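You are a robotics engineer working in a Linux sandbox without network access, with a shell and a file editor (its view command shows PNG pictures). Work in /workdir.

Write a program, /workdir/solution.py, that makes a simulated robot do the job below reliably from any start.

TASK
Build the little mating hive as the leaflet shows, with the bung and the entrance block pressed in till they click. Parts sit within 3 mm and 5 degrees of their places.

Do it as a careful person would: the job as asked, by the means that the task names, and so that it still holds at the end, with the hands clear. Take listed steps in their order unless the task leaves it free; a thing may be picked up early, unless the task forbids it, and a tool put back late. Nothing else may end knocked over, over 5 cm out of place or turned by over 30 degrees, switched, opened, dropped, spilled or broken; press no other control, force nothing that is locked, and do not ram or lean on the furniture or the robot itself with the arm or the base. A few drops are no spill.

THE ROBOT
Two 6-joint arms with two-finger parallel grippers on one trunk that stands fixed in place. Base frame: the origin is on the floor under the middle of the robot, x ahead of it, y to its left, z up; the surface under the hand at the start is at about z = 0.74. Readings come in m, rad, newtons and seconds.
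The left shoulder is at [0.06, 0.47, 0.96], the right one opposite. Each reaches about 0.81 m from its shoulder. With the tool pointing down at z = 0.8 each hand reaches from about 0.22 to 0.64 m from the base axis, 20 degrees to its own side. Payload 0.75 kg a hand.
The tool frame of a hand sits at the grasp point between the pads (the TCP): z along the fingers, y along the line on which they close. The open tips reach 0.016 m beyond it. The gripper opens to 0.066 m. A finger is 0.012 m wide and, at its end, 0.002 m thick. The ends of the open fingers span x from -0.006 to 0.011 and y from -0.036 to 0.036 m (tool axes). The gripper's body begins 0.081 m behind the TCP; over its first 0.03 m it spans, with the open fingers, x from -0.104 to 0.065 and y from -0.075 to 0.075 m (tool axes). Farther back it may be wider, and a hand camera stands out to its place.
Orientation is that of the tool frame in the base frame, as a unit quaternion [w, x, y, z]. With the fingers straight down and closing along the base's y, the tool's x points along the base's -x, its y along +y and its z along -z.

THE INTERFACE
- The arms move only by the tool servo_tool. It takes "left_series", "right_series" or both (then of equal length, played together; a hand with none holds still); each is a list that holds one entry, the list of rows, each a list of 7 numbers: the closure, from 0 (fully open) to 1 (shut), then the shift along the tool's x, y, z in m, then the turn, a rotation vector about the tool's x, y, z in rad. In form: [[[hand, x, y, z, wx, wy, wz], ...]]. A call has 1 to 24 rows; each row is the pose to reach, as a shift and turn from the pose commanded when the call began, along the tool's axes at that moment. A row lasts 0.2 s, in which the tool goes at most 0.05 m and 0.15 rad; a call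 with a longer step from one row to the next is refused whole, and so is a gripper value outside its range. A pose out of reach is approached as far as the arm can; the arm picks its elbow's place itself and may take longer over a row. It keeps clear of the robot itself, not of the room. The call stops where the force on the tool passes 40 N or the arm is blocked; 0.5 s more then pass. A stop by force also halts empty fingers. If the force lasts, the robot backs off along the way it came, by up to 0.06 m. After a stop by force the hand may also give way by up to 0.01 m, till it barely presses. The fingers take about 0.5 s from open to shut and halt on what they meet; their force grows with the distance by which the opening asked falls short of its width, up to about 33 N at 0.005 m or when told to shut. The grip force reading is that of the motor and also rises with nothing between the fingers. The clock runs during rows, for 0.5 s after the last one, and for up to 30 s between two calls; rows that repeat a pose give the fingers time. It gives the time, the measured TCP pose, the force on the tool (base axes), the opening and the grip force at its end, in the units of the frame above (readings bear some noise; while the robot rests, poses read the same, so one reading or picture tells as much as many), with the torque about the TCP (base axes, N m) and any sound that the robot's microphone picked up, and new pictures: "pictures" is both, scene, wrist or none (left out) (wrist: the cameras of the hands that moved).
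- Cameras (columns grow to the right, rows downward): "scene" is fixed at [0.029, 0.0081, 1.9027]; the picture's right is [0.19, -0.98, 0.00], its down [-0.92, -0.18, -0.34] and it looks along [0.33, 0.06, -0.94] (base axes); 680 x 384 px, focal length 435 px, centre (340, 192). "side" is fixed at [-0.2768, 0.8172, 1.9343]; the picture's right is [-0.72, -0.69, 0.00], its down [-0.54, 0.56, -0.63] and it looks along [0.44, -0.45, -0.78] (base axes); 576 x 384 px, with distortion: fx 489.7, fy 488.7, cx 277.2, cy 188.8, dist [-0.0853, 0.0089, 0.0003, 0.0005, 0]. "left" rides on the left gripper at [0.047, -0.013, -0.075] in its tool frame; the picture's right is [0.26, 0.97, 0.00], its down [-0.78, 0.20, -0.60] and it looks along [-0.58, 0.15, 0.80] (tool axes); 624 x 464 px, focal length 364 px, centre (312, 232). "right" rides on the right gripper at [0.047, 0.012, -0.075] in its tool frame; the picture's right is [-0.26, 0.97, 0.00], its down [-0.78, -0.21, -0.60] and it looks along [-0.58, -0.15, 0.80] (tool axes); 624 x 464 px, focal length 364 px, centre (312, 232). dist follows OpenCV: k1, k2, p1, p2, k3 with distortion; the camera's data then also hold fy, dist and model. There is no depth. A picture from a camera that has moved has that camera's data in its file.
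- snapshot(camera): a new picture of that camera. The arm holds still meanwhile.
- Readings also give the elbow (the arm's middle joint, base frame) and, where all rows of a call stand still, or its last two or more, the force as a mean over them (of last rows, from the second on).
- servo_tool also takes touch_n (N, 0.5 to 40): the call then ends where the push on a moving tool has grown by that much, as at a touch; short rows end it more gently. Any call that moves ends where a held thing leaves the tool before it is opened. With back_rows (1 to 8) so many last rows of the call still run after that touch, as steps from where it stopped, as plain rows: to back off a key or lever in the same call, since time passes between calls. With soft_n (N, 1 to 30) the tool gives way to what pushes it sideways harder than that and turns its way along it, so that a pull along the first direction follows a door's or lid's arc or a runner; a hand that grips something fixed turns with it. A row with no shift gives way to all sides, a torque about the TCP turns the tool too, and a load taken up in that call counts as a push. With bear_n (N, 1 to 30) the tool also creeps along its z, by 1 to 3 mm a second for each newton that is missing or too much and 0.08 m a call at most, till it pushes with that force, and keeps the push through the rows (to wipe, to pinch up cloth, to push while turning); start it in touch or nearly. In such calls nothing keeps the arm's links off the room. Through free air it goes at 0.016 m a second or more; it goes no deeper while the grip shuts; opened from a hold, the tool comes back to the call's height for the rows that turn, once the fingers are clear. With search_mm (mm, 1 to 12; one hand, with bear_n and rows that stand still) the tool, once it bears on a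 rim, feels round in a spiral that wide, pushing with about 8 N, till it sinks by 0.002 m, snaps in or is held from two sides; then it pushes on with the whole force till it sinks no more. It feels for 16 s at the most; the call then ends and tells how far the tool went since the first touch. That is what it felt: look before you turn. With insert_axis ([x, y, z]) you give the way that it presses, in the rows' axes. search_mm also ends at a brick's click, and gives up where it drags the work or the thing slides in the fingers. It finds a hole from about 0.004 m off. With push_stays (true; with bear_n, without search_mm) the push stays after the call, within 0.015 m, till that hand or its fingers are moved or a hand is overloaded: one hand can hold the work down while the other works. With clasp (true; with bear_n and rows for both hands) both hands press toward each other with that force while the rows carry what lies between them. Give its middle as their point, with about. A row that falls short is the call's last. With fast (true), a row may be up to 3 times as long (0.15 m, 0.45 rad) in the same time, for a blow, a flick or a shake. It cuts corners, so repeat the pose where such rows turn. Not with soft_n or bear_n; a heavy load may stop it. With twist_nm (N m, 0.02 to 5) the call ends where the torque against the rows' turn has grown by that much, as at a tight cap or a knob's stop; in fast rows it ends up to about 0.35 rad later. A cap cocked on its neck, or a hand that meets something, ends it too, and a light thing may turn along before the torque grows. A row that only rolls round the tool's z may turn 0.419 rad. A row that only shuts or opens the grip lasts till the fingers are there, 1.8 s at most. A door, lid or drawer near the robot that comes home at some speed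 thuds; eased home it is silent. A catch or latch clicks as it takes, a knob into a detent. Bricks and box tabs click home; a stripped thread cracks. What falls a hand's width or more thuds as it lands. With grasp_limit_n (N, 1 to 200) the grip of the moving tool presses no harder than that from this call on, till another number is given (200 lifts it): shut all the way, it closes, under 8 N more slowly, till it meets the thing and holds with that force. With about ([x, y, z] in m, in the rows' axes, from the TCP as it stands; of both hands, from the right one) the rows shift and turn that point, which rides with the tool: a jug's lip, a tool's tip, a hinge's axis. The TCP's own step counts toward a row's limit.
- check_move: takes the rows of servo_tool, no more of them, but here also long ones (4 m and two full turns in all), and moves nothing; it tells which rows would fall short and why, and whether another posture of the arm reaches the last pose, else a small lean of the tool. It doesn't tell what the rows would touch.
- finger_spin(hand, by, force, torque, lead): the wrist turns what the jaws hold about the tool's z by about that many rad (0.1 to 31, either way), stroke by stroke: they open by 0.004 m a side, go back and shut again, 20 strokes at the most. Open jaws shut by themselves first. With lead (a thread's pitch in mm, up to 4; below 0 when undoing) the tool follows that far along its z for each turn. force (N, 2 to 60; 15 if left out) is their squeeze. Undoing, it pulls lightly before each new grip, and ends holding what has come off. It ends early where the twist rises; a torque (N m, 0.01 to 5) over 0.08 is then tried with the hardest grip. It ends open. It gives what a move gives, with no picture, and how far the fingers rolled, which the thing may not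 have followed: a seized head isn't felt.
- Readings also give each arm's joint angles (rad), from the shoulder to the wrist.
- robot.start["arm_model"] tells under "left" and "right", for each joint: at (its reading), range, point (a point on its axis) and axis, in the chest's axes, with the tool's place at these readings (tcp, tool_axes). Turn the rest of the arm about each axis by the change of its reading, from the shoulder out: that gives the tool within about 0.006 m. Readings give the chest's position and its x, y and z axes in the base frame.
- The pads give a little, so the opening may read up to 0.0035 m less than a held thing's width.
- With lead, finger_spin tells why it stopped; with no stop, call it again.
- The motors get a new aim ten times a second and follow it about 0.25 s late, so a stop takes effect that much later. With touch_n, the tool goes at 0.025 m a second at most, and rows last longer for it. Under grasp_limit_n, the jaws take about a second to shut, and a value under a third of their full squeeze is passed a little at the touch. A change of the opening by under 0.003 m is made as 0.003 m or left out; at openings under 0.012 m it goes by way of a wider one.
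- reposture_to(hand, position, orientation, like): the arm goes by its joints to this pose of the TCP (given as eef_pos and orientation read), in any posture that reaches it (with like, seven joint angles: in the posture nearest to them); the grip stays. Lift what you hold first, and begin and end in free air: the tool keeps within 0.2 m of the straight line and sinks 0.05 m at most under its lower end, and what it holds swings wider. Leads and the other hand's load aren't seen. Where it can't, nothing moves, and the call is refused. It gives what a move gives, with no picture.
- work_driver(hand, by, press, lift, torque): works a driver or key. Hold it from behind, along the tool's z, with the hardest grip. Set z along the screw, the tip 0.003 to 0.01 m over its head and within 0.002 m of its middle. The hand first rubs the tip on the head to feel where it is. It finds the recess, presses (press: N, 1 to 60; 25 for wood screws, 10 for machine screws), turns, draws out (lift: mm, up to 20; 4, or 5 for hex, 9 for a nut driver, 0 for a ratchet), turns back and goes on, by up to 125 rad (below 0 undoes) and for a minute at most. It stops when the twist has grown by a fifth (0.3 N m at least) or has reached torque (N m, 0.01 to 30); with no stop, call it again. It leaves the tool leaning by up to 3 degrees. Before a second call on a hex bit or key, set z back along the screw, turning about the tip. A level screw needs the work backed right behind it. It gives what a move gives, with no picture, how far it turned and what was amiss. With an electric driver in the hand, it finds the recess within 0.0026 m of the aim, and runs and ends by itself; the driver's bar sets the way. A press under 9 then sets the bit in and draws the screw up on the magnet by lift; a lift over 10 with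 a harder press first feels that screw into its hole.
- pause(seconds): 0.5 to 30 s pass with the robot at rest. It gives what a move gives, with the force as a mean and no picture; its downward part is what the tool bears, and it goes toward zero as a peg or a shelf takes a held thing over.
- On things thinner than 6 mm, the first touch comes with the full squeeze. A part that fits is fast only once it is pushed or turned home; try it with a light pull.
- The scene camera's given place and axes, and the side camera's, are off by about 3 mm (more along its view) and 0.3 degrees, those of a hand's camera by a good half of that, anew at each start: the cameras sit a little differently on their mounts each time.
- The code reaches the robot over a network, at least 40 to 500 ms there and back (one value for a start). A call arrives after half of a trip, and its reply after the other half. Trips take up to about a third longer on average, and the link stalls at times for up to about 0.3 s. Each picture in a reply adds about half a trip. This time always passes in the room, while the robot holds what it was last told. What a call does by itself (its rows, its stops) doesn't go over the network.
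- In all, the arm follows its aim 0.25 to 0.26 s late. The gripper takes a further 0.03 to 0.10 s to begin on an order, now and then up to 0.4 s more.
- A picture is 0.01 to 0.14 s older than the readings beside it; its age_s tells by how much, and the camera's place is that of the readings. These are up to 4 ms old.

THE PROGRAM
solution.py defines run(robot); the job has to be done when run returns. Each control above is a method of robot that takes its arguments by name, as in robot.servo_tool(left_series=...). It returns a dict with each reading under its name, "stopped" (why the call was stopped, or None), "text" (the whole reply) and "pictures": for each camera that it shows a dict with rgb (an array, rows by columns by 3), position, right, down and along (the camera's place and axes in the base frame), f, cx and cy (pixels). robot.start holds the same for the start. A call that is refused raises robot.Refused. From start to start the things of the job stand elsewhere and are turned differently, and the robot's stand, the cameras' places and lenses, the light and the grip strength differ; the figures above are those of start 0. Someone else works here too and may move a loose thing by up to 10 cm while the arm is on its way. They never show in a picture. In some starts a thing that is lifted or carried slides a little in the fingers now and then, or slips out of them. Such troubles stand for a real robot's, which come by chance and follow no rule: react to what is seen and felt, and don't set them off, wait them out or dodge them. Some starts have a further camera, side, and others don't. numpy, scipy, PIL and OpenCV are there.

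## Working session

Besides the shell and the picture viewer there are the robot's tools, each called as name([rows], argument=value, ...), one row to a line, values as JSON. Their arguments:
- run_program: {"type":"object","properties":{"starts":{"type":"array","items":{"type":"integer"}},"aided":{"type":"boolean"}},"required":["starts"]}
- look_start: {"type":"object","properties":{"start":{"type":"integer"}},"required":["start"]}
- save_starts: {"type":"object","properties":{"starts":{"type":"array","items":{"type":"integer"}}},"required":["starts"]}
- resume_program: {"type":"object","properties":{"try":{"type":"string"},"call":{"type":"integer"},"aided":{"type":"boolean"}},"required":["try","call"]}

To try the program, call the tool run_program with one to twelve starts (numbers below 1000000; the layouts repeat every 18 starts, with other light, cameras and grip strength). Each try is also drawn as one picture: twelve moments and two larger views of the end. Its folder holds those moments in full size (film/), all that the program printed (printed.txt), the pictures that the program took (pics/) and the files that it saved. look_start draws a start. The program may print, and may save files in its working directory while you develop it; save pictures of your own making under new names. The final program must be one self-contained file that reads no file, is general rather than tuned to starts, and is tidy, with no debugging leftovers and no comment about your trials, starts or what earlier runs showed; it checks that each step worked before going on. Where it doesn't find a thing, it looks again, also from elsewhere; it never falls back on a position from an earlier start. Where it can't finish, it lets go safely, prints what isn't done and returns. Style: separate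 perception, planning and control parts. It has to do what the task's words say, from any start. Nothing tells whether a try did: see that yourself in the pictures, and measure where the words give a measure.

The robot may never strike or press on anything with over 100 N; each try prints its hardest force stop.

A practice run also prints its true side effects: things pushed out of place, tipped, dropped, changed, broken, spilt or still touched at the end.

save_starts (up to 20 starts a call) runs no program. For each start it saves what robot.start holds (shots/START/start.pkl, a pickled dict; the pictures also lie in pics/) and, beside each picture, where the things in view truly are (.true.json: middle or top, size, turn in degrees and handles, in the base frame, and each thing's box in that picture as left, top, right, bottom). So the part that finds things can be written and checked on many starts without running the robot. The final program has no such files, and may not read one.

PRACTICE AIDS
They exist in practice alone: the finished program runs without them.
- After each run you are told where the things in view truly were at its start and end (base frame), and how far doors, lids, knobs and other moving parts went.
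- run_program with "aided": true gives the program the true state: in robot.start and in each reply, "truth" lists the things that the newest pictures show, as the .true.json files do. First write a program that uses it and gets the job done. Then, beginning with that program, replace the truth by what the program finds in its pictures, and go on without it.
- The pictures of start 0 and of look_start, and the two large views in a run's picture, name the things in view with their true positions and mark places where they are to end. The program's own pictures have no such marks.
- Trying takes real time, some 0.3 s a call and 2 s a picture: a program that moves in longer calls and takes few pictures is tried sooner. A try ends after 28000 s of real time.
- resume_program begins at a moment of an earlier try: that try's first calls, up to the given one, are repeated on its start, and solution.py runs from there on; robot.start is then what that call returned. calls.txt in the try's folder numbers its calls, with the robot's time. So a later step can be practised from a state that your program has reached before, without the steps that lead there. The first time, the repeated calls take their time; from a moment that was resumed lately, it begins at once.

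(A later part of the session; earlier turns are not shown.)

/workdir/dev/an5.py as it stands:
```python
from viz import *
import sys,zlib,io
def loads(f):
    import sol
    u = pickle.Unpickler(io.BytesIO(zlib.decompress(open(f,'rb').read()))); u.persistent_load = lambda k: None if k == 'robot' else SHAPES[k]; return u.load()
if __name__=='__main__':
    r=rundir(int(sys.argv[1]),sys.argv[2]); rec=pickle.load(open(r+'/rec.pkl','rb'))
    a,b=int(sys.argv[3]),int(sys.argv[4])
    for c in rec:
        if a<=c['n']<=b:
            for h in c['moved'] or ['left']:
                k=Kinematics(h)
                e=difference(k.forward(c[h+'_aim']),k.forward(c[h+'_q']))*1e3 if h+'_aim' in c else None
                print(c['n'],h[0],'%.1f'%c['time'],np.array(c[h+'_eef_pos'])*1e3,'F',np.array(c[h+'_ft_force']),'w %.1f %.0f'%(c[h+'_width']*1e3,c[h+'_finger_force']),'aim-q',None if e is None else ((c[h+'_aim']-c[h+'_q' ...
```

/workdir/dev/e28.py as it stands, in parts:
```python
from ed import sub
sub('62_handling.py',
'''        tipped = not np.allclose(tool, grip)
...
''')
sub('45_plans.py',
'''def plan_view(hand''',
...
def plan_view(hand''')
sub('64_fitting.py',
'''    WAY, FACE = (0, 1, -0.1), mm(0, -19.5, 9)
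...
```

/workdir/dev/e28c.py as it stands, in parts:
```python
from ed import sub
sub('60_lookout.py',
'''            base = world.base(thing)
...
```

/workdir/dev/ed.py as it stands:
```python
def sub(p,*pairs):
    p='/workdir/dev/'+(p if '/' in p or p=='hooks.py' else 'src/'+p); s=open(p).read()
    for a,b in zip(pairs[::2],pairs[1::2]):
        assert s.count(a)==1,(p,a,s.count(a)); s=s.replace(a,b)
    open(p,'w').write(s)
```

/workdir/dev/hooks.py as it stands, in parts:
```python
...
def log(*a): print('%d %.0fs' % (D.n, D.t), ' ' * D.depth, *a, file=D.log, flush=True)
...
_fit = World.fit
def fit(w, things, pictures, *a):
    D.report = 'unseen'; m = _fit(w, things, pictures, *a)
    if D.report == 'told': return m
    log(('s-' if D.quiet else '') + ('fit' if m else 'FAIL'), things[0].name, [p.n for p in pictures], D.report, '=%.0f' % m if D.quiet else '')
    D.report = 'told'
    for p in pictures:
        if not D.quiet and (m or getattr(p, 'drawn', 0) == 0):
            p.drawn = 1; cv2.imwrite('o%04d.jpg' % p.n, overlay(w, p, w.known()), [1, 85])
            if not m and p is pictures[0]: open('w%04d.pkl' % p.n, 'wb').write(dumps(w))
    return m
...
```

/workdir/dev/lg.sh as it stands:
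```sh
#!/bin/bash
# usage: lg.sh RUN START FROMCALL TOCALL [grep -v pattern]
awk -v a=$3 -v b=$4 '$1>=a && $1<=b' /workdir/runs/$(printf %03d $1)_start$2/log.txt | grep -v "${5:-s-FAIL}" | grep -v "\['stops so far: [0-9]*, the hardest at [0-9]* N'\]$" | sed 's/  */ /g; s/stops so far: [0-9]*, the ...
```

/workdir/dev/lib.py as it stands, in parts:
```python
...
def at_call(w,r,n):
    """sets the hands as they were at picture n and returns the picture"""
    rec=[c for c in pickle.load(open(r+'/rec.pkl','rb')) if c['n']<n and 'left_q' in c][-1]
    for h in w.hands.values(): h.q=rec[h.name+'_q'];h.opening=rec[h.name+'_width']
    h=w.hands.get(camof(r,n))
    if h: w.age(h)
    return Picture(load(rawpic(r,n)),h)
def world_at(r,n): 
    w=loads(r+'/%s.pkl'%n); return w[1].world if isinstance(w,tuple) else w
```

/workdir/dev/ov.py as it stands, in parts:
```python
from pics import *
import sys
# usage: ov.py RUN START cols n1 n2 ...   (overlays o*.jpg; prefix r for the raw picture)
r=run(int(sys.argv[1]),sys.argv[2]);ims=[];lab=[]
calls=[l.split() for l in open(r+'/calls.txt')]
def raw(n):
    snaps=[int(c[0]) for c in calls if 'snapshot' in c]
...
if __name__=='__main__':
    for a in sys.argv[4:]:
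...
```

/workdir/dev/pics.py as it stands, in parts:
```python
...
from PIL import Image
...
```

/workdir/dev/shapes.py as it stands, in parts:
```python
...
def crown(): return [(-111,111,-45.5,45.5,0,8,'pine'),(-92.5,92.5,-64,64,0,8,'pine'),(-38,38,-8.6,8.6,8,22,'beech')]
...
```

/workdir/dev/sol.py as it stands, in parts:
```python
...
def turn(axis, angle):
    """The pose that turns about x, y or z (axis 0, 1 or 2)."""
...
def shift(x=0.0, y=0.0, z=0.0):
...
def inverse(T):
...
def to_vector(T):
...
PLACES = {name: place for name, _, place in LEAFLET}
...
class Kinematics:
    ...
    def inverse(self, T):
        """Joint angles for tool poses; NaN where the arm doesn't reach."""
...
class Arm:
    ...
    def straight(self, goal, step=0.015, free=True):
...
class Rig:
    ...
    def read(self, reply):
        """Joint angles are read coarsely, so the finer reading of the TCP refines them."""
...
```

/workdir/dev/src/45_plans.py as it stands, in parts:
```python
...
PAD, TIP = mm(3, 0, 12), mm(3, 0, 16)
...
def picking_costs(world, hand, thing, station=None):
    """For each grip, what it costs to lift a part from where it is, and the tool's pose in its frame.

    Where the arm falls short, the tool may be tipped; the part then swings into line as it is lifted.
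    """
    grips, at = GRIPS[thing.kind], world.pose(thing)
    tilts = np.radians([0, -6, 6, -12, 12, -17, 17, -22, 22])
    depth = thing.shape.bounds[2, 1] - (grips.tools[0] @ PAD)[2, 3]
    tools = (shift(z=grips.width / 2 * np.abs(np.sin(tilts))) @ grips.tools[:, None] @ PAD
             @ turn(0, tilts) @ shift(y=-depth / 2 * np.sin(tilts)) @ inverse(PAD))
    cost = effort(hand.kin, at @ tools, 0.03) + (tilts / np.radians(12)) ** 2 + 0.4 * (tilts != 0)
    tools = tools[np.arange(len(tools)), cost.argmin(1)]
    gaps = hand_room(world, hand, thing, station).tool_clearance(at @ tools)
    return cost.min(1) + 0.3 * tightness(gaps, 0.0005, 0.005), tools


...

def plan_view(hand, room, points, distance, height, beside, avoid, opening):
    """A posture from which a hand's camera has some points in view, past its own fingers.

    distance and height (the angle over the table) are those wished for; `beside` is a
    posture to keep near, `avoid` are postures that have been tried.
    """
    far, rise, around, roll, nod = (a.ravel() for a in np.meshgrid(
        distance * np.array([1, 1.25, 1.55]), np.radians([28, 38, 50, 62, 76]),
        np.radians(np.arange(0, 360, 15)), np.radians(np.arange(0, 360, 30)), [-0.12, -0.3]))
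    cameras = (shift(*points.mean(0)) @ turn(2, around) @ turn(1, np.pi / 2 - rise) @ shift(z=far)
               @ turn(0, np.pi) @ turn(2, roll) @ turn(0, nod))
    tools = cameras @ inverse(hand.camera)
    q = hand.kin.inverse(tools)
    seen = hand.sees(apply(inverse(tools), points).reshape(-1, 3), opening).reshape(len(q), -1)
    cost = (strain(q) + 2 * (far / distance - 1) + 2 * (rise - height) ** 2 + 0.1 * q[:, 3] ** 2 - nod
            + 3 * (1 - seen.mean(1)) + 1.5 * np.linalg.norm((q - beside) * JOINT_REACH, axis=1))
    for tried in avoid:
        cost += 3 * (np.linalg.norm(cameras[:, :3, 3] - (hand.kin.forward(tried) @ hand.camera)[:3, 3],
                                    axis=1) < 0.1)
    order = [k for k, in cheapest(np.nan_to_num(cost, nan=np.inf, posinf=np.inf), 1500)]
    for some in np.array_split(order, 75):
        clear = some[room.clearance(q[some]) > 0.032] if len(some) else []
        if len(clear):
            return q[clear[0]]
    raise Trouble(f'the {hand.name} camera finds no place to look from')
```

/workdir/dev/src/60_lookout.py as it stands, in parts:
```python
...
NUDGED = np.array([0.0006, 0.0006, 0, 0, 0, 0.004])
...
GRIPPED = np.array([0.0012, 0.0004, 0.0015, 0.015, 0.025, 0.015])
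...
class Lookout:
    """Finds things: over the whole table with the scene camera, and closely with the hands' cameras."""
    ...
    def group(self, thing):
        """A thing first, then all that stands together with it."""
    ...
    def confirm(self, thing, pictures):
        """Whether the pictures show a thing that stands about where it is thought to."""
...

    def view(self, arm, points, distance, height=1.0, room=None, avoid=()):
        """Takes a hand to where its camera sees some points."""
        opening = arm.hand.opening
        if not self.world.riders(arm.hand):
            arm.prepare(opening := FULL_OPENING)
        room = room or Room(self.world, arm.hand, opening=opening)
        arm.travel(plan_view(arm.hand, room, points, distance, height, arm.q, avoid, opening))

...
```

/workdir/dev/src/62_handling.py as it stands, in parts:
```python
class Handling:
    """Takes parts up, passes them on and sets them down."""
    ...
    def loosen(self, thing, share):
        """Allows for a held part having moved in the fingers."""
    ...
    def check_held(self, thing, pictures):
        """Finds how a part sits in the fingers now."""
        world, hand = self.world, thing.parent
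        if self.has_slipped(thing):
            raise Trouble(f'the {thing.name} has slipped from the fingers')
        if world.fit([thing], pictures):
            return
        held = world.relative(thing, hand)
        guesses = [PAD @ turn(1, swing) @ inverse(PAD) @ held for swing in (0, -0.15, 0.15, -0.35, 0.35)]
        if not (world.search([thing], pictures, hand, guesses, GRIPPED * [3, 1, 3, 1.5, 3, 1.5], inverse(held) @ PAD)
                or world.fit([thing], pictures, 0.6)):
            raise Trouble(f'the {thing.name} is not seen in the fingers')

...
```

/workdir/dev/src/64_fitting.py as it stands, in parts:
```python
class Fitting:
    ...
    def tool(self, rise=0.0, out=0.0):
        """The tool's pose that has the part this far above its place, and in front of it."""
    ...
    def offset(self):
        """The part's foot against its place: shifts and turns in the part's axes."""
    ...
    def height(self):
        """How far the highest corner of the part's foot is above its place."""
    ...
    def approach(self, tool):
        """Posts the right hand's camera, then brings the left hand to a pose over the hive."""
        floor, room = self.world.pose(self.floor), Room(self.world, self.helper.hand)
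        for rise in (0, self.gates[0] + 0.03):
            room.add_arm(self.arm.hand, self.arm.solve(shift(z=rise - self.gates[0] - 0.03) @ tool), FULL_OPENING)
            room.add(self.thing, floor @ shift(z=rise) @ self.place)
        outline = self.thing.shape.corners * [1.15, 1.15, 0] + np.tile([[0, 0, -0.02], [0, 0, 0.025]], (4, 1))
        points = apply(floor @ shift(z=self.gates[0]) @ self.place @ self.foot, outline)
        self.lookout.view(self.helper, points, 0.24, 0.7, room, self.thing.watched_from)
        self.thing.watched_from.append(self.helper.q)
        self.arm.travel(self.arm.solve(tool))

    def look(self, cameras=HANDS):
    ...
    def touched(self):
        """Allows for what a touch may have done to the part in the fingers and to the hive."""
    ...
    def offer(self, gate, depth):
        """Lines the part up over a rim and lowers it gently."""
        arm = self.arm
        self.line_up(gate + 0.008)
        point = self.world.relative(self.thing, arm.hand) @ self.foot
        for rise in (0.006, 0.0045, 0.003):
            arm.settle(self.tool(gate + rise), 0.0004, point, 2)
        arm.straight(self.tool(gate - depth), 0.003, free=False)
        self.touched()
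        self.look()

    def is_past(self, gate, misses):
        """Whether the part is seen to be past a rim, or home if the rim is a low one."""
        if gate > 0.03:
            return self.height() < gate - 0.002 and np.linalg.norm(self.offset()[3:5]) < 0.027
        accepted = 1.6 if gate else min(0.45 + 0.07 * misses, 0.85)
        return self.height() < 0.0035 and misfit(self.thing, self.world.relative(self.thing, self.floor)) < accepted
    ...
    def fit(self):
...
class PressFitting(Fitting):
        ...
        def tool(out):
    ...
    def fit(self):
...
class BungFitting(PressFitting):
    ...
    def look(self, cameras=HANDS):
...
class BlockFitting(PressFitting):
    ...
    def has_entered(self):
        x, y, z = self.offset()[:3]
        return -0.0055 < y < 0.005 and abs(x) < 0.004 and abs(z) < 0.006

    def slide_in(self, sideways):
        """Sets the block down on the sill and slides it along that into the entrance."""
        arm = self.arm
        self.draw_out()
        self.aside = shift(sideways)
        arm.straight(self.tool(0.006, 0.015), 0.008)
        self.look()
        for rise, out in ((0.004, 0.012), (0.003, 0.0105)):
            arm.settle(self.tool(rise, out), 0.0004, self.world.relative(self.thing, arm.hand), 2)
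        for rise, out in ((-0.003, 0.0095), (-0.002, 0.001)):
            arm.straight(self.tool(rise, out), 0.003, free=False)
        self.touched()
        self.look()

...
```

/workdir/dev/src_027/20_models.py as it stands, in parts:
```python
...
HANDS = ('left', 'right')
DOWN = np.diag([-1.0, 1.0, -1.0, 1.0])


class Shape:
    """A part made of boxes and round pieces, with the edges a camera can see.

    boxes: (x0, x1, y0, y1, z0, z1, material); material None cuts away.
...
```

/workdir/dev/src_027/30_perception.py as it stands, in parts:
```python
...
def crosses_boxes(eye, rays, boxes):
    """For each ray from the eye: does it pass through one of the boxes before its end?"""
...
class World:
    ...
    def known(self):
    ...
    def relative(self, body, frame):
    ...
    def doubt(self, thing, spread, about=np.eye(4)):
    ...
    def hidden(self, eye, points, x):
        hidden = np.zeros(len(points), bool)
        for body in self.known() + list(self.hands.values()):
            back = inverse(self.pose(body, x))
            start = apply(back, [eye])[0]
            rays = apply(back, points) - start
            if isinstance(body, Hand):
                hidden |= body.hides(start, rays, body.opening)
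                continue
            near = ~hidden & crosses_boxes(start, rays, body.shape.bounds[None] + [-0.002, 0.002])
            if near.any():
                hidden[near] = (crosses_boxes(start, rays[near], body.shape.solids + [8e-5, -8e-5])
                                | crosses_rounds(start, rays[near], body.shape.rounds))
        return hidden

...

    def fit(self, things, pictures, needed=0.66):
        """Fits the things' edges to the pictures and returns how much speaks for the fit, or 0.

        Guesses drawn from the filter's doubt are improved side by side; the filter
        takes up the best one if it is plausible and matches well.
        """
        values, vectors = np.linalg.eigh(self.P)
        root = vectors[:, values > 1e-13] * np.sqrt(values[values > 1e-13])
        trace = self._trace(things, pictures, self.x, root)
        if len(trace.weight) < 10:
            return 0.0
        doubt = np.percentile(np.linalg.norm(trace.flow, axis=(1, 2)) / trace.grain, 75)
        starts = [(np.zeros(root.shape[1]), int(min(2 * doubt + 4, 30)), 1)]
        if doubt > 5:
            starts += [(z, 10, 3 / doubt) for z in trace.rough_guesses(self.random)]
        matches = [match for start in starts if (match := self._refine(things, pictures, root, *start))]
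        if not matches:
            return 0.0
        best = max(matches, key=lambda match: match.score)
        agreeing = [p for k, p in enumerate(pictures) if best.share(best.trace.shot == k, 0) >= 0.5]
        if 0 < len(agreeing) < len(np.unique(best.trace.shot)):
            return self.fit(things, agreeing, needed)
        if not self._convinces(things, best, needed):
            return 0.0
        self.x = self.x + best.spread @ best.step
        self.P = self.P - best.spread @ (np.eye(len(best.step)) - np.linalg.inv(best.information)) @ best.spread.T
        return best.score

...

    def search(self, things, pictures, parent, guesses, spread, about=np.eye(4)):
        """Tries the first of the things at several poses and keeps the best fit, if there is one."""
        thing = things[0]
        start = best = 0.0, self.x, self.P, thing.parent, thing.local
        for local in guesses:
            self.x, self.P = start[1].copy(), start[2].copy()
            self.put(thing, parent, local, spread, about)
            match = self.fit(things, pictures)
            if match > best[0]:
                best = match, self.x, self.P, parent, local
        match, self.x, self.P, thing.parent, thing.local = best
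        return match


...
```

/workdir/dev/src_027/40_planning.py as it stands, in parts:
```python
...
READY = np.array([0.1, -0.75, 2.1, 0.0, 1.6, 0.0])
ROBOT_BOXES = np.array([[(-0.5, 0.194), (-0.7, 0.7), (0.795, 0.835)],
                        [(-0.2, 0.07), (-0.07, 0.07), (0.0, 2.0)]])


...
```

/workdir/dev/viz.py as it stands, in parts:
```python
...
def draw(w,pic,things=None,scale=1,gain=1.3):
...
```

```bash
cd /workdir/dev; cat > e29.py <<'EOF'
from ed import sub
sub('30_perception.py',
'''    def fit(self, things, pictures, needed=0.66):''','''    def fit(self, things, pictures, needed=0.66, unanimous=False):''',
'''        takes up the best one if it is plausible and matches well.
''','''        takes up the best one if it is plausible and matches well. A picture that
        disagrees with the others is left out, unless they have to be unanimous.
''',
'''            return self.fit(things, agreeing, needed)
''','''            return 0.0 if unanimous else self.fit(things, agreeing, needed)
''',
'''guesses, spread, about=np.eye(4)):
        """Tries''','''guesses, spread, about=np.eye(4), **options):
        """Tries''',
'''            match = self.fit(things, pictures)
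''','''            match = self.fit(things, pictures, **options)
''')
sub('62_handling.py',
'''        if world.fit([thing], pictures):
            return
        held = world.relative(thing, hand)
        guesses = [PAD @ turn(1, swing) @ inverse(PAD) @ held for swing in (0, -0.15, 0.15, -0.35, 0.35)]
        if not (world.search([thing], pictures, hand, guesses, GRIPPED * [3, 1, 3, 1.5, 3, 1.5], inverse(held) @ PAD)
                or world.fit([thing], pictures, 0.6)):
            raise''','''        held, spread = world.relative(thing, hand), GRIPPED * [3, 1, 3, 1.5, 3, 1.5]
        guesses = PAD @ turn(1, np.array([0, -0.15, 0.15, -0.35, 0.35])) @ inverse(PAD) @ held
        for unanimous in (True, False)[:len(pictures)]:
            if (world.fit([thing], pictures, unanimous=unanimous)
                    or world.search([thing], pictures, hand, guesses, spread, inverse(held) @ PAD, unanimous=unanimous)):
                return
        if not world.fit([thing], pictures, 0.6):
            raise''')
sub('hooks.py','def fit(w, things, pictures, *a):','def fit(w, things, pictures, *a, **k):','m = _fit(w, things, pictures, *a)','m = _fit(w, things, pictures, *a, **k)')
sub('45_plans.py',
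'''beside, avoid, opening):''','''beside, avoid, opening, face=None):''',
'''`avoid` are postures that have been tried.
''','''`avoid` are postures that have been tried, and `face` is the
    normal of a board that should not be seen edge on.
''',
'''    for tried in avoid:
''','''    if face is not None:
        cost += 6 * np.maximum(0.55 - np.abs((cameras[:, :3, 3] - points.mean(0)) @ face) / far, 0)
    for tried in avoid:
''')
sub('60_lookout.py','room=None, avoid=()):','room=None, avoid=(), face=None):','avoid, opening))','avoid, opening, face))')
sub('64_fitting.py',
'''        self.lookout.view(self.helper, points, 0.24, 0.7, room, self.thing.watched_from)
''','''        face = (floor @ self.place)[:3, 1] if self.thing.kind.endswith('wall') else None
        self.lookout.view(self.helper, points, 0.24, 0.7, room, self.thing.watched_from, face)
''')
EOF
python3 e29.py; ./build.sh; cat > t_held.py <<'EOF'
from lib import *
import time
def run(r,ck,name,steps):
    w=world_at(r,ck); lo=Lookout.__new__(Lookout); lo.world=w; ha=Handling.__new__(Handling); ha.world=w; t=w[name]; ims=[]
    for ns in steps:
        p=[at_call(w,r,n) for n in ns]; t0=time.time()
        if t.parent is not w.hands['left']:
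            lo.confirm(t,p); continue
    return w
r='../runs/028_start%s'
for s,ck,name,pairs in ((41,'ck0140','back wall',[(128,129),(131,132),(138,139)]),(25,'ck0130','back wall',[(116,117),(119,120),(128,129)])):
    w=world_at(r%s,ck); lo=Lookout.__new__(Lookout); lo.world=w; ha=Handling.__new__(Handling); ha.world=w; t=w[name]; ims=[]
    for ns in pairs:
        p=[at_call(w,r%s,n) for n in ns]; t0=time.time()
        w.doubt(w['floor'],NUDGED); ok=lo.confirm(w['floor'],p); ha.loosen(t,.5); a=w.relative(t,t.parent)
        ha.check_held(t,p); b=w.relative(t,t.parent)
        print(s,ns,ok,to_vector(inverse(PAD)@b@inverse(a)@PAD)*1e3,'pad',(inverse(b)@PAD)[:3,3]*1e3,'off',to_vector(inverse(PLACES[name])@w.relative(t,w['floor']))*1e3,'%.1fs'%(time.time()-t0))
    ims+=[draw(w,q,[t]) for q in p]
    cv2.imwrite('/workdir/view/w%d.png'%s,np.hstack(ims)[...,::-1])
cv2.imwrite('/workdir/view/w.png',np.vstack([cv2.imread('/workdir/view/w%d.png'%s) for s in (41,25)]))
EOF
python3 t_held.py
```

```text
41 (128, 129) True [  3.1   0.4   4.    2.1 158.6 -24.1] pad [ 5.  -4.3 85. ] off [  12.3   -3.2  157.9   16.1 -150.2   34.8] 1.7s
41 (131, 132) True [ 0.1  0.   0.1  0.8 -0.2 -0.2] pad [ 4.9 -4.2 85.1] off [  20.    -0.   124.2   10.4 -173.5   19.6] 0.1s
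41 (138, 139) True [-0.1 -0.  -0.2  0.6 -0.3  0.9] pad [ 4.9 -4.3 84.9] off [  17.7    2.1  111.7   10.1 -172.9   22.8] 0.1s
25 (116, 117) True [ 1.   0.1  7.9 50.3 57.   2.7] pad [ 2.8 -4.1 85.4] off [ -6.6  -2.4 151.  -21.8  84.9   3.1] 1.7s
25 (119, 120) True [ 0.  -0.  -0.   1.4 -0.9 -0.5] pad [ 2.8 -4.1 85.4] off [ -5.2  -1.  128.6 -32.5  73.5  -4.3] 0.2s
25 (128, 129) True [  0.3  -0.   -0.6 -26.5  80.7  -2.3] pad [ 3.2 -4.  85. ] off [ -7.9  -0.2 112.5 -18.7 136.7  -3. ] 1.6s
```

View /workdir/view/w.png

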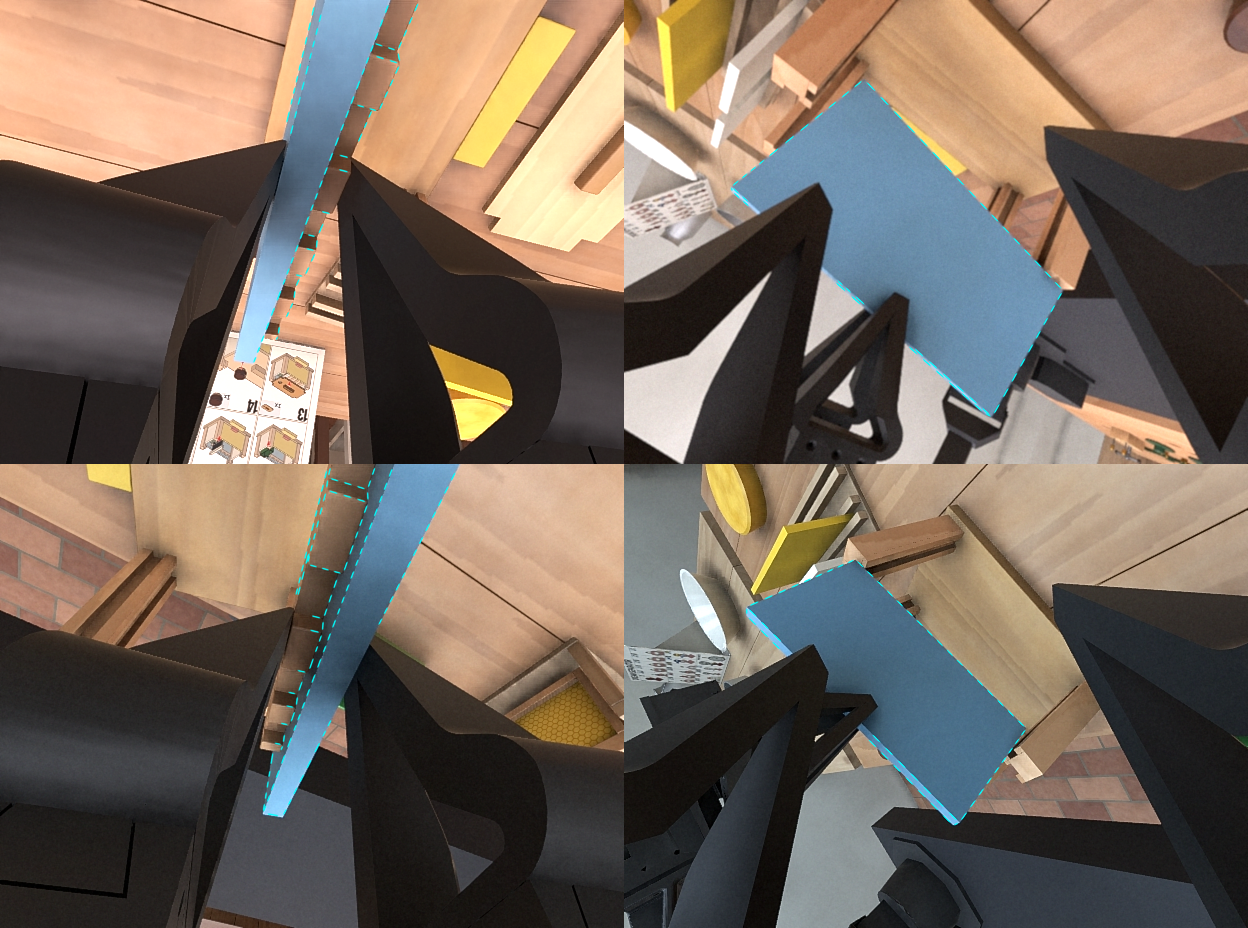

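```bash
cd /workdir/dev; cat > e29b.py <<'EOF'
from ed import sub
sub('64_fitting.py',
'''        arm.straight(self.tool(gate - depth), 0.003, free=False)
        self.touched()
        self.look()

    def is_past(self, gate, misses):
        """Whether the part is seen to be past a rim, or home if the rim is a low one."""
        if gate > 0.03:
            return self.height() < gate - 0.002 and np.linalg.norm(self.offset()[3:5]) < 0.027
''','''        self.lower(gate - depth)

    def lower(self, rise):
        self.arm.straight(self.tool(rise), 0.003, free=False)
        self.touched()
        self.look()

    def is_past(self, gate, misses):
        """Whether the part is seen to be past a rim and to go on down, or to be home if the rim is a low one."""
        if gate > 0.03:
            if self.height() > gate - 0.002 or np.linalg.norm(self.offset()[3:5]) > 0.027:
                return False
            self.lower(gate - 0.02)
            return self.height() < gate - 0.012
''')
sub('45_plans.py',
'''    tools = (shift(z=grips.width / 2 * np.abs(np.sin(tilts))) @ grips.tools[:, None] @ PAD
             @ turn(0, tilts) @ shift(y=-depth / 2 * np.sin(tilts)) @ inverse(PAD))
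''','''    raised = grips.width / 2 * np.abs(np.sin(tilts)) * (thing.parent is not world['rack'])
    tools = (shift(z=raised) @ grips.tools[:, None] @ PAD
             @ turn(0, tilts) @ shift(y=-depth / 2 * np.sin(tilts)) @ inverse(PAD))
''')
EOF
python3 e29b.py; for s in 19 21 18; do echo == $s; grep -n "TROUBLE\|press \|!! " ../runs/028_start$s/log.txt | cut -c1-330; done; n=$(grep -n "build block" ../runs/028_start21/log.txt | head -1 | cut -d: -f1); sed -n "$n,+110p" ../runs/028_start21/log.txt | grep "offset\|TROUB\|start_in\|held\|close" | cut -c1-150
```

```text
== 19
53:47 124s     TROUBLE in pick the block has moved
163:226 433s    TROUBLE in offer the hive is not seen
248:365 644s   !! ['heard: snap']
249:366 645s   press 1.3 [-7  2] | 1.6 [-11   3] | 1.4 [-16   5] | 1.7 [-17  18] | 1.7 [-19  17] | 2.4 [-20  13]snap | 2.2 [ 0 -1]
263:388 688s   TROUBLE in build no clear way for the arm
346:537 898s    !! ['stopped in row 1 (right hand): the force on the tool passed its limit at 60 N (the readings are from after the stop); the commanded pose is now the measured one'] ('right', [0.2263, -0.2658, 0.8601], [-2.4, -6.2, 0.4], 0.026)
348:537 898s    TROUBLE in pick stopped in row 1 (right hand): the force on the tool passed its limit at 60 N (the readings are from after the stop); the commanded pose is now the measured one
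544:866 1395s   !! ['heard: snap']
545:867 1396s   press 0.4 [-8 -2] | 0.3 [-10  -3] | 0.4 [-13  -2] | 0.5 [-19  -2] | 1.2 [-21  -1] | 1.6 [-22  -1] | 3.9 [-21  -2]snap | 4.3 [ 8 -2]
== 21
239:347 604s    TROUBLE in start_in the block does not go in
248:377 661s    !! ['heard: snap']
249:378 662s    press 1.7 [1 4] | 3.5 [2 4] | 3.7 [-6  7] | 3.9 [-5  7] | 3.9 [-7  7] | 4.8 [-14  18]snap | 4.7 [ 0 -6]
533:842 1334s   !! ['heard: snap']
534:843 1335s   press 0.2 [-13  -2] | 2.0 [-10  -1] | 2.3 [-16  -2] | 2.8 [-19  -1] | 3.3 [-17  -2] | 5.3 [-19  -2] | 6.6 [-22  -1]snap | 6.4 [ 5 -1]
== 18
204:308 620s   !! ['heard: snap']
205:309 621s   press 0.8 [-5 -4] | 1.8 [-7  0]snap | 1.7 [0 2]
260:398 755s   TROUBLE in build the feeder is not in its place
540:872 1583s   !! ['heard: snap']
541:873 1584s   press 0.0 [-5  0] | 0.2 [-8 -1] | 0.3 [-11  -1] | 0.5 [-20  -1] | 1.0 [-22   0] | 1.3 [-20  -1] | 3.5 [-22  -1]snap | 3.6 [ 5 -1]
267 513s    close err [ 0.5 -0.1  0.9 -3.7  0.1 -0.3] lean 32 pad [ 0. -9.  9.] q [ 14  46 228  76  80  52] width 46.9
279 531s   offset [  0.6 -40.7  21.6 -12.   -0.7   5.3]
279 531s   start_in
281 534s    offset [  2.2 -16.    3.7  -8.1  -7.1   2.5]
288 542s    offset [-0.4 -6.4 -2.6 -1.8 -5.   4.5]
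291 544s    offset [  0.1 -16.    6.1   6.2   1.8  -0.9]
298 552s    offset [ 0.2 -6.2 -2.8 -6.8  0.4 -4.3]
301 555s    offset [  1.  -14.2   6.5   6.7   2.6   0.3]
308 563s    offset [-0.4 -6.1 -2.6 -0.4 -3.4 -1.3]
311 566s    offset [  0.2 -14.3   6.3   5.   -8.8   1.9]
318 574s    offset [-0.5 -6.1 -2.5 -3.6  1.6 -4.5]
321 577s    offset [  0.7 -13.8   7.2   8.6  -5.5  -2.1]
328 584s    offset [-0.3 -6.2 -2.5 -7.3  2.3 -7.2]
331 587s    offset [  1.6 -15.1   6.9   0.4   1.9  -7.6]
337 594s    offset [ 0.1 -6.2 -2.5 -4.8  1.  -1.7]
340 597s    offset [ -0.7 -13.6   7.    1.9   1.   -6. ]
347 604s    offset [-1.5 -6.8 -2.7 -4.7 -4.6 14.2]
347 604s    TROUBLE in start_in the block does not go in
393 694s    close err [-0.1 -0.5  0.5  4.   0.1 -3.9] lean 0 pad [ 0.  0. 84.] q [ -58   20  213    0   81 -162] width 5.1
401 709s   offset [ -4.2  -2.2 153.1 -22.9  10.8   6.8]
404 712s    offset [  0.1  -0.9 132.7  -4.3   6.3   1.7]
412 719s    offset [ -0.4  -0.5 116.6   3.9   4.2   1.6]
415 721s    offset [  0.7  -0.1 108.3   3.8   1.3  -2.9]
423 728s    offset [ 0.3 -0.6 93.   1.6 -1.6 -2.1]
426 732s    offset [-0.4 -1.1  8.1 -5.2 -0.9  4.2]
434 739s    offset [  2.5   1.4  -0.    5.8 -17.6   0.7]
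437 741s    offset [ 0.1  0.9  7.4  3.1 -2.7  1.5]
```

```bash
cd /workdir/dev; cat > st_blk.py <<'EOF'
import glob,re
for r in sorted(glob.glob('../runs/02[5-9]_start*')+glob.glob('../runs/03*_start*')):
    L=open(r+'/log.txt').read().split('\n'); on=False; out=[]
    for l in L:
        if 'start_in' in l and 'TROUB' not in l: on=True; k=0
        if 'DONE block' in l or 'build feeder' in l: on=False
        if on and ' offset ' in l:
            v=[float(x) for x in re.search(r'\[(.*)\]',l).group(1).split()]
            if v[1]>-12: out.append('(%.1f %.1f %.1f)'%tuple(v[:3]))
        if on and ' press ' in l: out.append('P%d%s:%s'%(l.count('|'),'+' if 'snap' in l else '-',l.split('|')[-1].split()[0]))
    if out: print(r[8:],' '.join(out[:9]))
EOF
python3 st_blk.py; ./lg.sh 028 19 530 540 | cut -c1-200; python3 an5.py 028 19 533 538 | cut -c1-170
```

```text
025_start12 P5+:2.3
025_start2 P4+:6.0
025_start26 P5+:1.9
025_start33 P2+:2.3
025_start6 P5+:2.1
026_start10 (0.2 -3.5 -1.6) P7+:2.2
026_start11 (1.4 -2.2 -3.0) P6+:2.9
026_start14 (2.1 -3.3 -2.9) P5+:2.9
026_start16 (-0.0 -2.5 -2.0) (-1.0 -0.9 -1.9) P5+:1.4
026_start25 (0.4 -2.3 -2.0) (0.2 -1.0 -1.8) P2+:1.2
026_start3 (1.0 -3.9 -2.8) (1.2 -1.8 -2.6) P3+:2.5
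026_start31 (0.3 -3.1 -2.3) P7+:1.9
027_start19 (0.8 -1.2 -3.4) P7-:0.8 (0.5 -0.9 -4.9) (0.4 -8.6 -0.7) (-0.1 -8.6 -1.2) (-1.6 -8.7 -1.1) (-3.9 -8.3 -1.9) (-1.1 -8.4 -1.1) (-0.0 -7.1 -2.6)
027_start21 (0.2 -3.0 -2.0) P4+:3.0
027_start24 (0.1 -3.1 -3.2) P7+:3.7
027_start30 (1.5 -2.4 -2.1) P3+:2.1
027_start34 (1.3 -2.7 -2.5) P5+:3.0
027_start35 (1.5 -2.7 -3.0) P6+:1.7
027_start49 (0.4 -3.1 -2.5) P6+:1.9
028_start18 (-0.4 -7.1 -3.7) (0.7 -1.1 -3.7) P2+:1.7
028_start19 (-1.7 -7.1 -3.4) (-0.7 -6.6 -3.0) (-0.6 -6.7 -3.3) (-0.3 -1.4 -3.5) P6+:2.2
028_start21 (-0.4 -6.4 -2.6) (0.2 -6.2 -2.8) (-0.4 -6.1 -2.6) (-0.5 -6.1 -2.5) (-0.3 -6.2 -2.5) (0.1 -6.2 -2.5) (-1.5 -6.8 -2.7) P6+:4.7
028_start28 (-0.3 -2.2 -3.5) P6+:2.5
533 r 893.2 [ 205.9 -262.5  878.4] F [-2.3  2.5  7.7] w 29.9 0 aim-q [ -7  26   8  -8 -20  18] [-1  1  1 -1 -1  1]  
534 r 894.9 [ 225.3 -261.2  859.9] F [-13.    4.9  27.8] w 30.4 2 aim-q [-15  30  14  -8 -29  27] [-1  1  1 -1 -1  1]  
535 r 895.8 [ 226.1 -261.2  859.9] F [-11.   11.9  27.8] w 30.4 2 aim-q [-17  33  17  13 -31  28] [-1  1  1  1 -1  1]  
536 r 896.8 [ 226.4 -261.5  859.9] F [-10.5  11.3  28.6] w 30.2 1 aim-q [-18  37  18  18 -32  29] [-1  1  1  1 -1  1]  
537 r 897.7 [ 226.3 -265.8  860.1] F [-2.4 -6.2  0.4] w 26.0 0 aim-q [0 0 0 0 0 0] [0 0 0 0 0 0] {'grasp_limit_n': 200} stopped in row 1 (right hand): the force on the to
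538 l 899.4 [ 224.8  452.9 1090.8] F [2.6 2.4 3.9] w 28.9 0 aim-q [ 6 -9  7 -5 -2  9] [-1 -1  1  1  1  1]  ./lg.sh: line 3: printf: 028: invalid octal number
awk: fatal: cannot open file `/workdir/runs/002_start19/log.txt' for reading: No such file or directory
```

```bash
cd /workdir/dev; ./lg.sh 28 19 522 537 | cut -c1-200; ./lg.sh 28 19 222 227 | cut -c1-200;  ./lg.sh 28 19 378 389 | cut -c1-200; ./lg.sh 28 18 372 400 | grep -v " fit " | cut -c1-200; python3 ov.py 028 19 2 530 226
```

```text
522 fit excluder [521, 522] 0.90 chi 5/24 ex0.92x56 fl0.89x270 ba0.98x119 ri0.98x31 fr0.86x87 fe0.85x73 | 0.94x263 0.88x384 
522 DONE excluder [ 0.3 0.4 -0. ] misfit 0.18 hive 374 176 -170 feeder [77. 0.2 15.4]
522 CHECKPOINT frame 1
522 build frame 1
523 glance rack 0.52 ~5/-1, bung 0.77 ~6/-98
523 sight frame 1 right
527 fit frame 1 [527] 0.81 chi 35/20 fr0.66x91 ho0.89x119 fr0.91x70 fr0.88x31 fr0.73x18 
527 pick right frame 1
530 fit frame 1 [530] 0.80 chi 35/21 fr0.81x72 ho0.69x127 fr0.93x47 fr0.89x58 fr0.64x23 
532 fit frame 1 [532] 0.76 chi 5/19 fr0.72x75 ho0.67x137 fr0.84x48 fr0.89x52 fr0.67x17 
537 !! ['stopped in row 1 (right hand): the force on the tool passed its limit at 60 N '] ('right', [0.2263, -0.2658, 0.8601], [-2.4, -6.2, 0.4], 0.026)
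537 close err [ -1.9 3.1 -1.7 -11.6 -5.7 -3.4] lean 44 pad [ 0. -43. -9.] q [ 149 5 257 -109 91 246] width 26.0
537 TROUBLE in pick stopped in row 1 (right hand): the force on the tool passed its limit at 60 N 
537 CHECKPOINT recover
537 recover
226 FAIL floor [225, 226] 0.72 chi 143/16 fl0.67x392 ba0.84x112 le0.93x24 | 0.78x156 0.69x372 
226 det floor 0.22 @407 71 1
226 TROUBLE in offer the hive is not seen
226 CHECKPOINT recover
226 recover
379 fit feeder [379] 0.92 chi 2/6 fe0.92x95 
383 close err [-0.3 0.3 0.8 -0.6 -1. 3. ] lean 8 pad [ 0. 0. 84.] q [113 70 128 13 109 212] width 5.2
386 fit feeder [386] 0.90 chi 1/6 fe0.90x102 
386 held moved [-0.7 -0.1 -0.9 3.3 8.8 -3.9] w 4.9
388 TROUBLE in build no clear way for the arm
388 CHECKPOINT recover
388 recover
372 offset [-0.4 1. 10.6 0.5 -0.9 6.9]
381 held moved [ 0.9 0. 0.1 6. 32.7 4.7] w 4.9
381 offset [ 4.1 0.8 0.2 9.9 -33.8 -5.6]
381 offer 0.0 0.003
384 offset [-0.7 0.9 8.9 3.3 3.7 -3.2]
393 offset [-0.7 0.8 0.5 13.4 -6.9 -2.8]
393 release
398 TROUBLE in build the feeder is not in its place
398 CHECKPOINT recover
398 recover
```

View /workdir/view/w.png

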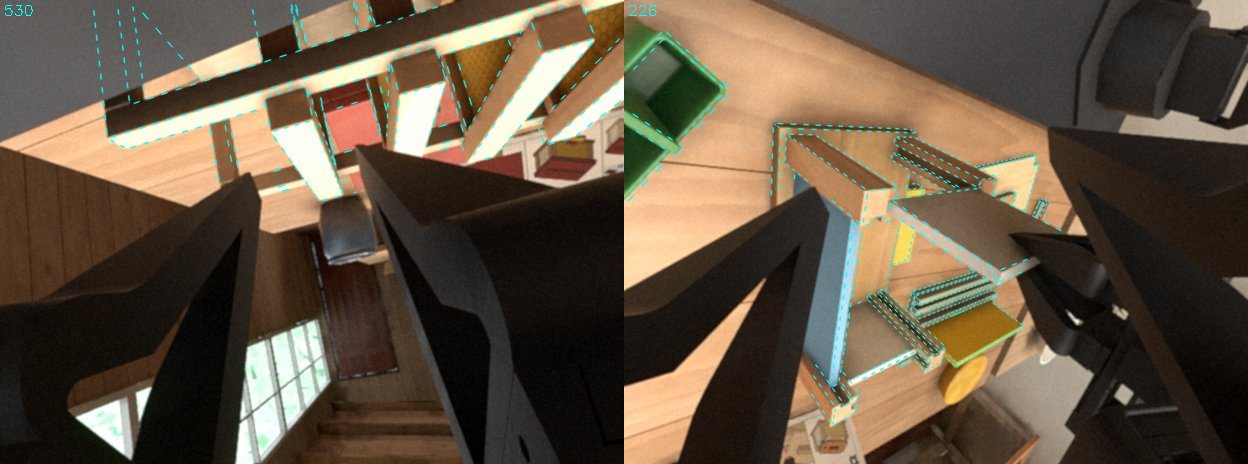

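```bash
cd /workdir/dev; ./lg.sh 28 20 225 262 | cut -c1-170 | grep -v "offset\|fit floor" | head -30; n=$(grep "stopped in row" ../runs/028_start20/log.txt | cut -d' ' -f1); python3 an5.py 028 20 $((n-3)) $n | cut -c1-130; grep -o "^[0-9]* .* \(fit\|FAIL\) left wall \[[0-9]*\]" ../runs/028_start20/log.txt | awk '{print $NF}' | tr -d '[]' | tr '\n' ' '
```

```text
230 glance floor 0.59 ~1/-1, rack 0.56 ~14/0, holder 0.67 ~6/0, left wall 0.69 ~5/1, block 0.73 ~2/-0, feeder 0.67 ~1/-1, crown 0.59 ~0/0, roof 0.82 ~0/-0
230 calibrate 0.15
230 sight floor right
233 sight floor right
235 sight floor left
239 sight floor left
241 CHECKPOINT left wall
241 build left wall
242 glance rack 0.56 ~15/0, holder 0.66 ~6/0, left wall 0.70 ~5/1, feeder 0.67 ~1/-1, bung 0.85 ~4/113, roof 0.82 ~0/-0
242 sight left wall left
244 FAIL left wall [244] 0.28 chi 1/6 le0.28x59 
244 det left wall 0.64 @473 428 -80
246 FAIL left wall [246] 0.11 chi 1/6 le0.11x61 
246 det left wall 0.52 @470 452 44
248 FAIL left wall [248] 0.29 chi 9/6 le0.29x56 
248 det left wall 0.53 @479 455 -174
248 hunt left wall
251 det left wall 0.69 ~5/1
251 sight left wall
253 fit left wall [253] 0.73 chi 4/6 le0.73x66 
253 TROUBLE in build the left wall was not where it had been
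253 CHECKPOINT recover
253 recover
257 CHECKPOINT left wall
257 build left wall
258 glance floor 0.58 ~3/2, rack 0.57 ~15/0, holder 0.66 ~6/0, feeder 0.66 ~1/-1, bung 0.84 ~4/135, roof 0.82 ~0/180
258 sight left wall left
260 FAIL left wall [260] 0.35 chi 2/6 le0.35x58 
260 det left wall 0.52 @470 476 97
262 FAIL left wall [262] 0.23 chi 2/6 le0.23x63 
192 194 196 208 210 210 212 212 212 212 217 220 222 244 246 248 253 260 262 264 269 290 292 294 299 306 308 310 315 bash: 202
202: arithmetic syntax error in expression (error token is "202")
```

```bash
cd /workdir/dev; ./lg.sh 28 20 186 225 | cut -c1-170 | head -30;  python3 an5.py 028 20 199 203 | cut -c1-130; python3 ov.py 028 20 3 r208 r210 r212 r244 r246 r248
```

```text
187 fit back wall [186, 187] 0.95 chi 4/18 ba0.97x147 fl0.95x302 | 0.94x231 0.96x218 
187 DONE back wall [ 0.6 -0.1 0.4] misfit 0.30 hive 402 203 -179
187 CHECKPOINT left wall
187 build left wall
188 glance rack 0.53 ~2/1, feeder 0.67 ~1/-1, crown 0.59 ~0/0, bung 0.81 ~1/-135, roof 0.83 ~0/-0
188 sight left wall left
192 fit left wall [192] 0.95 chi 9/17 le0.97x51 ra0.95x187 fr0.95x100 
192 pick left left wall
194 fit left wall [194] 0.95 chi 3/19 le0.98x47 ra0.95x164 ri0.92x40 fr0.97x50 
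196 fit left wall [196] 0.95 chi 8/18 le0.98x52 ra0.94x161 ri0.88x42 fr1.00x52 
200 close err [ 0.4 -0.3 -1.5 1.8 -0.4 -2. ] lean 16 pad [ 0. 0. 80.] q [ -19 49 166 33 103 -180] width 7.9
202 !! ['stopped in row 5 (left hand): the held thing left the tool'] ('left', [0.503, 0.4992, 0.9243], [6.4, 1.5, 2.4], 0.0)
202 TROUBLE in pick stopped in row 5 (left hand): the held thing left the tool
202 CHECKPOINT recover
202 recover
206 CHECKPOINT left wall
206 build left wall
206 find_fallen left wall
206 sight left wall
208 FAIL left wall [208] 0.57 chi 8/14 le0.30x42 ra0.54x114 fr0.98x30 
208 FAIL rack [208] 0.56 chi 7/14 ra0.54x114 le0.31x48 fr0.97x29 
208 FAIL rack [208] 0.50 chi 3/5 ra0.50x111 
208 det rack 0.17 @551 449 -66
210 FAIL left wall [210] 0.67 chi 5/15 le0.38x62 ra0.65x114 ri1.00x24 fr0.97x37 
210 fit rack [210] 0.69 chi 5/15 ra0.64x111 le0.45x60 ri1.00x24 fr0.97x37 
210 FAIL left wall [210] 0.69 chi 1/15 le0.45x60 ra0.64x111 ri1.00x24 fr0.97x37 
210 FAIL rack [210] 0.64 chi 1/4 ra0.64x111 
212 FAIL left wall [212] 0.84 chi 8/16 le0.15x50 ra0.96x156 ri0.97x41 fr0.97x78 
212 fit rack [212] 0.84 chi 8/16 ra0.96x156 le0.15x50 ri0.97x41 fr0.97x78 
212 FAIL left wall [212] 0.84 chi 3/15 le0.15x50 ra0.96x156 ri0.97x41 fr0.97x78 
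199 l 385.6 [501.8 500.2 839.5] F [3.1 1.9 5.9] w 22.6 0 aim-q [  6   4  14   1 -29  -3] [ 1  1  1  1 -1 -1]  
200 l 386.9 [501.7 499.7 838. ] F [7.7 1.8 8.7] w 7.9 33 aim-q [  4   3   8   0 -19   0] [ 1  1  1  1 -1 -1] {'grasp_limit_n': 200
201 l 388.4 [502.5 497.9 865.3] F [-2.2 -0.2 -9.8] w 7.9 33 aim-q [  2 -32  -8 -11  -6  11] [ 1 -1 -1 -1  1  1]  
202 l 390.4 [503.  499.2 924.3] F [6.4 1.5 2.4] w 0.0 26 aim-q [0 0 0 0 0 0] [0 0 0 0 0 0]  stopped in row 5 (left hand): the held
203 r 391.7 [ 229.6 -454.  1094.1] F [ 1.6 -1.5  4. ] w 66.0 0 aim-q [ 21  -8   9 -13  -6  18] [-1 -1  1  1  1  1]  
```

View /workdir/view/w.png

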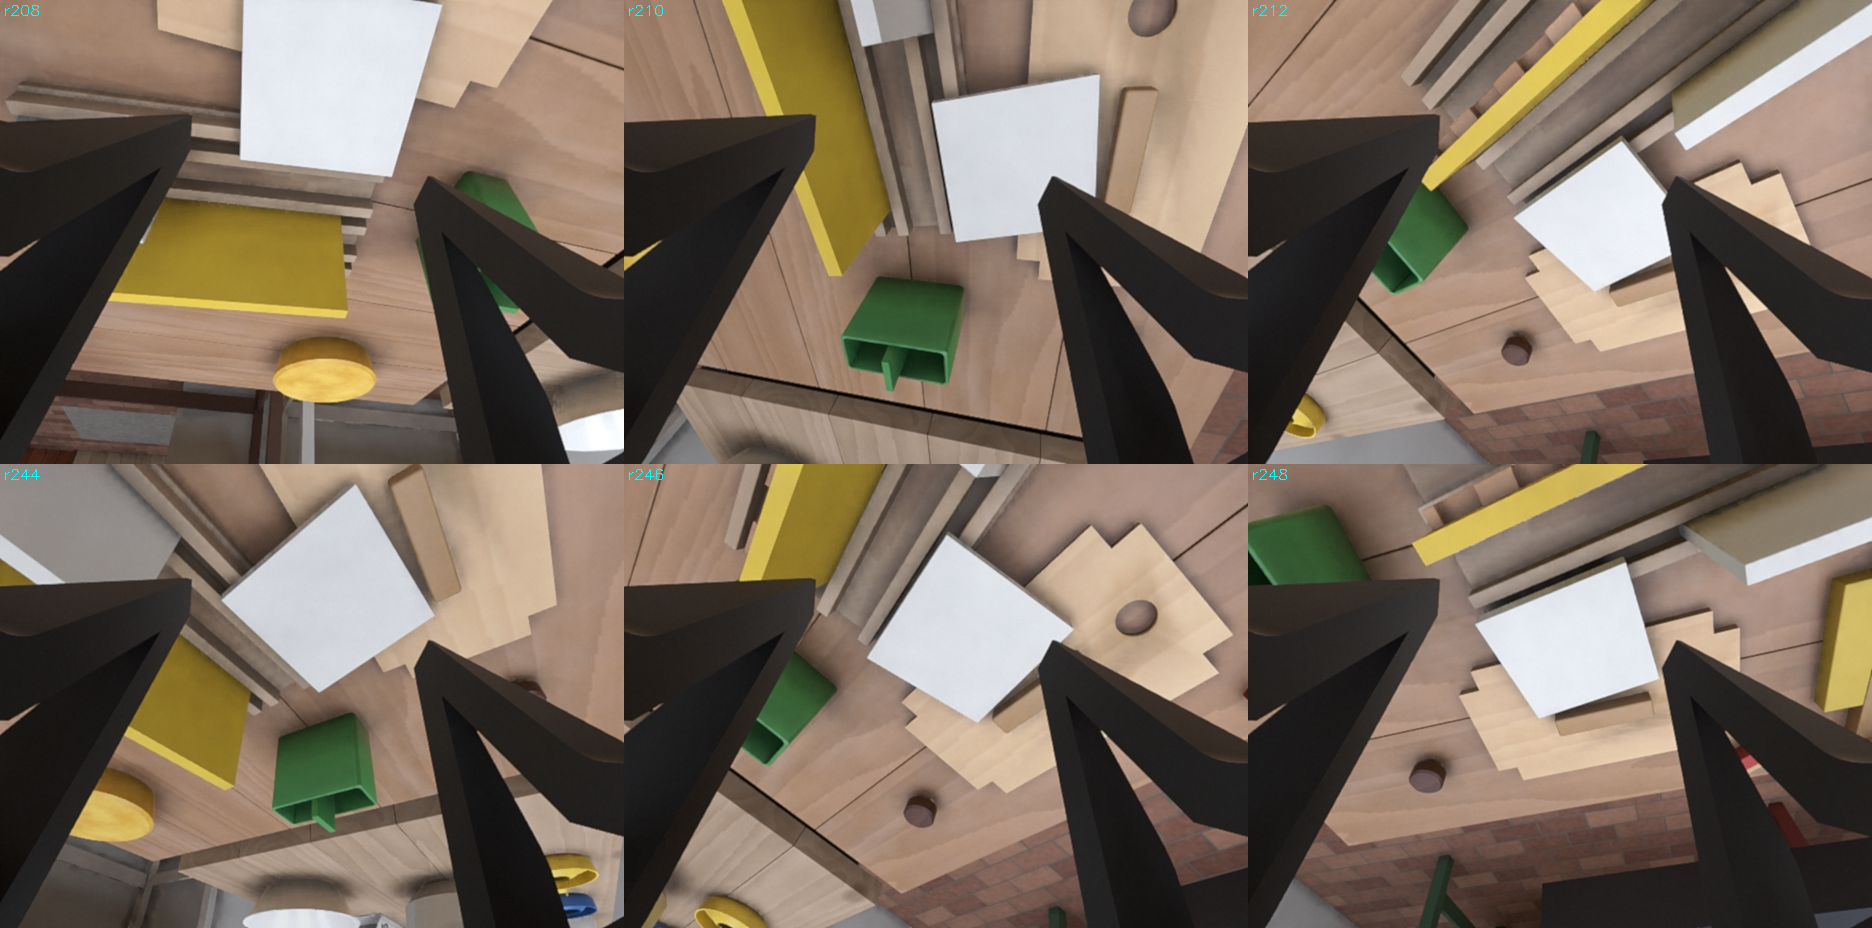

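```bash
cd /workdir/dev
cat > e29c.py <<'EOF'
from ed import sub
sub('64_fitting.py',
'return -0.0055 < y < 0.005 and','return -0.0075 < y < 0.005 and',
'((-0.003, 0.0095), (-0.002, 0.001))','((-0.003, 0.0095), (-0.002, -0.001))')
sub('40_planning.py',
'''ROBOT_BOXES = np.array([[(-0.5, 0.194), (-0.7, 0.7), (0.795, 0.835)],
                        [(-0.2, 0.07), (-0.07, 0.07), (0.0, 2.0)]])
''','')
sub('20_models.py',
'''DOWN = np.diag([-1.0, 1.0, -1.0, 1.0])
''','''DOWN = np.diag([-1.0, 1.0, -1.0, 1.0])

# The robot's platform and its trunk.
ROBOT_BOXES = np.array([[(-0.5, 0.194), (-0.7, 0.7), (0.795, 0.835)],
                        [(-0.2, 0.07), (-0.07, 0.07), (0.0, 2.0)]])
''')
sub('30_perception.py',
'''        hidden = np.zeros(len(points), bool)
        for body in self.known()''','''        hidden = crosses_boxes(eye, points - eye, ROBOT_BOXES[:1])
        for body in self.known()''')
EOF
python3 e29c.py; ./mk.sh
```

```text
(no output)
```

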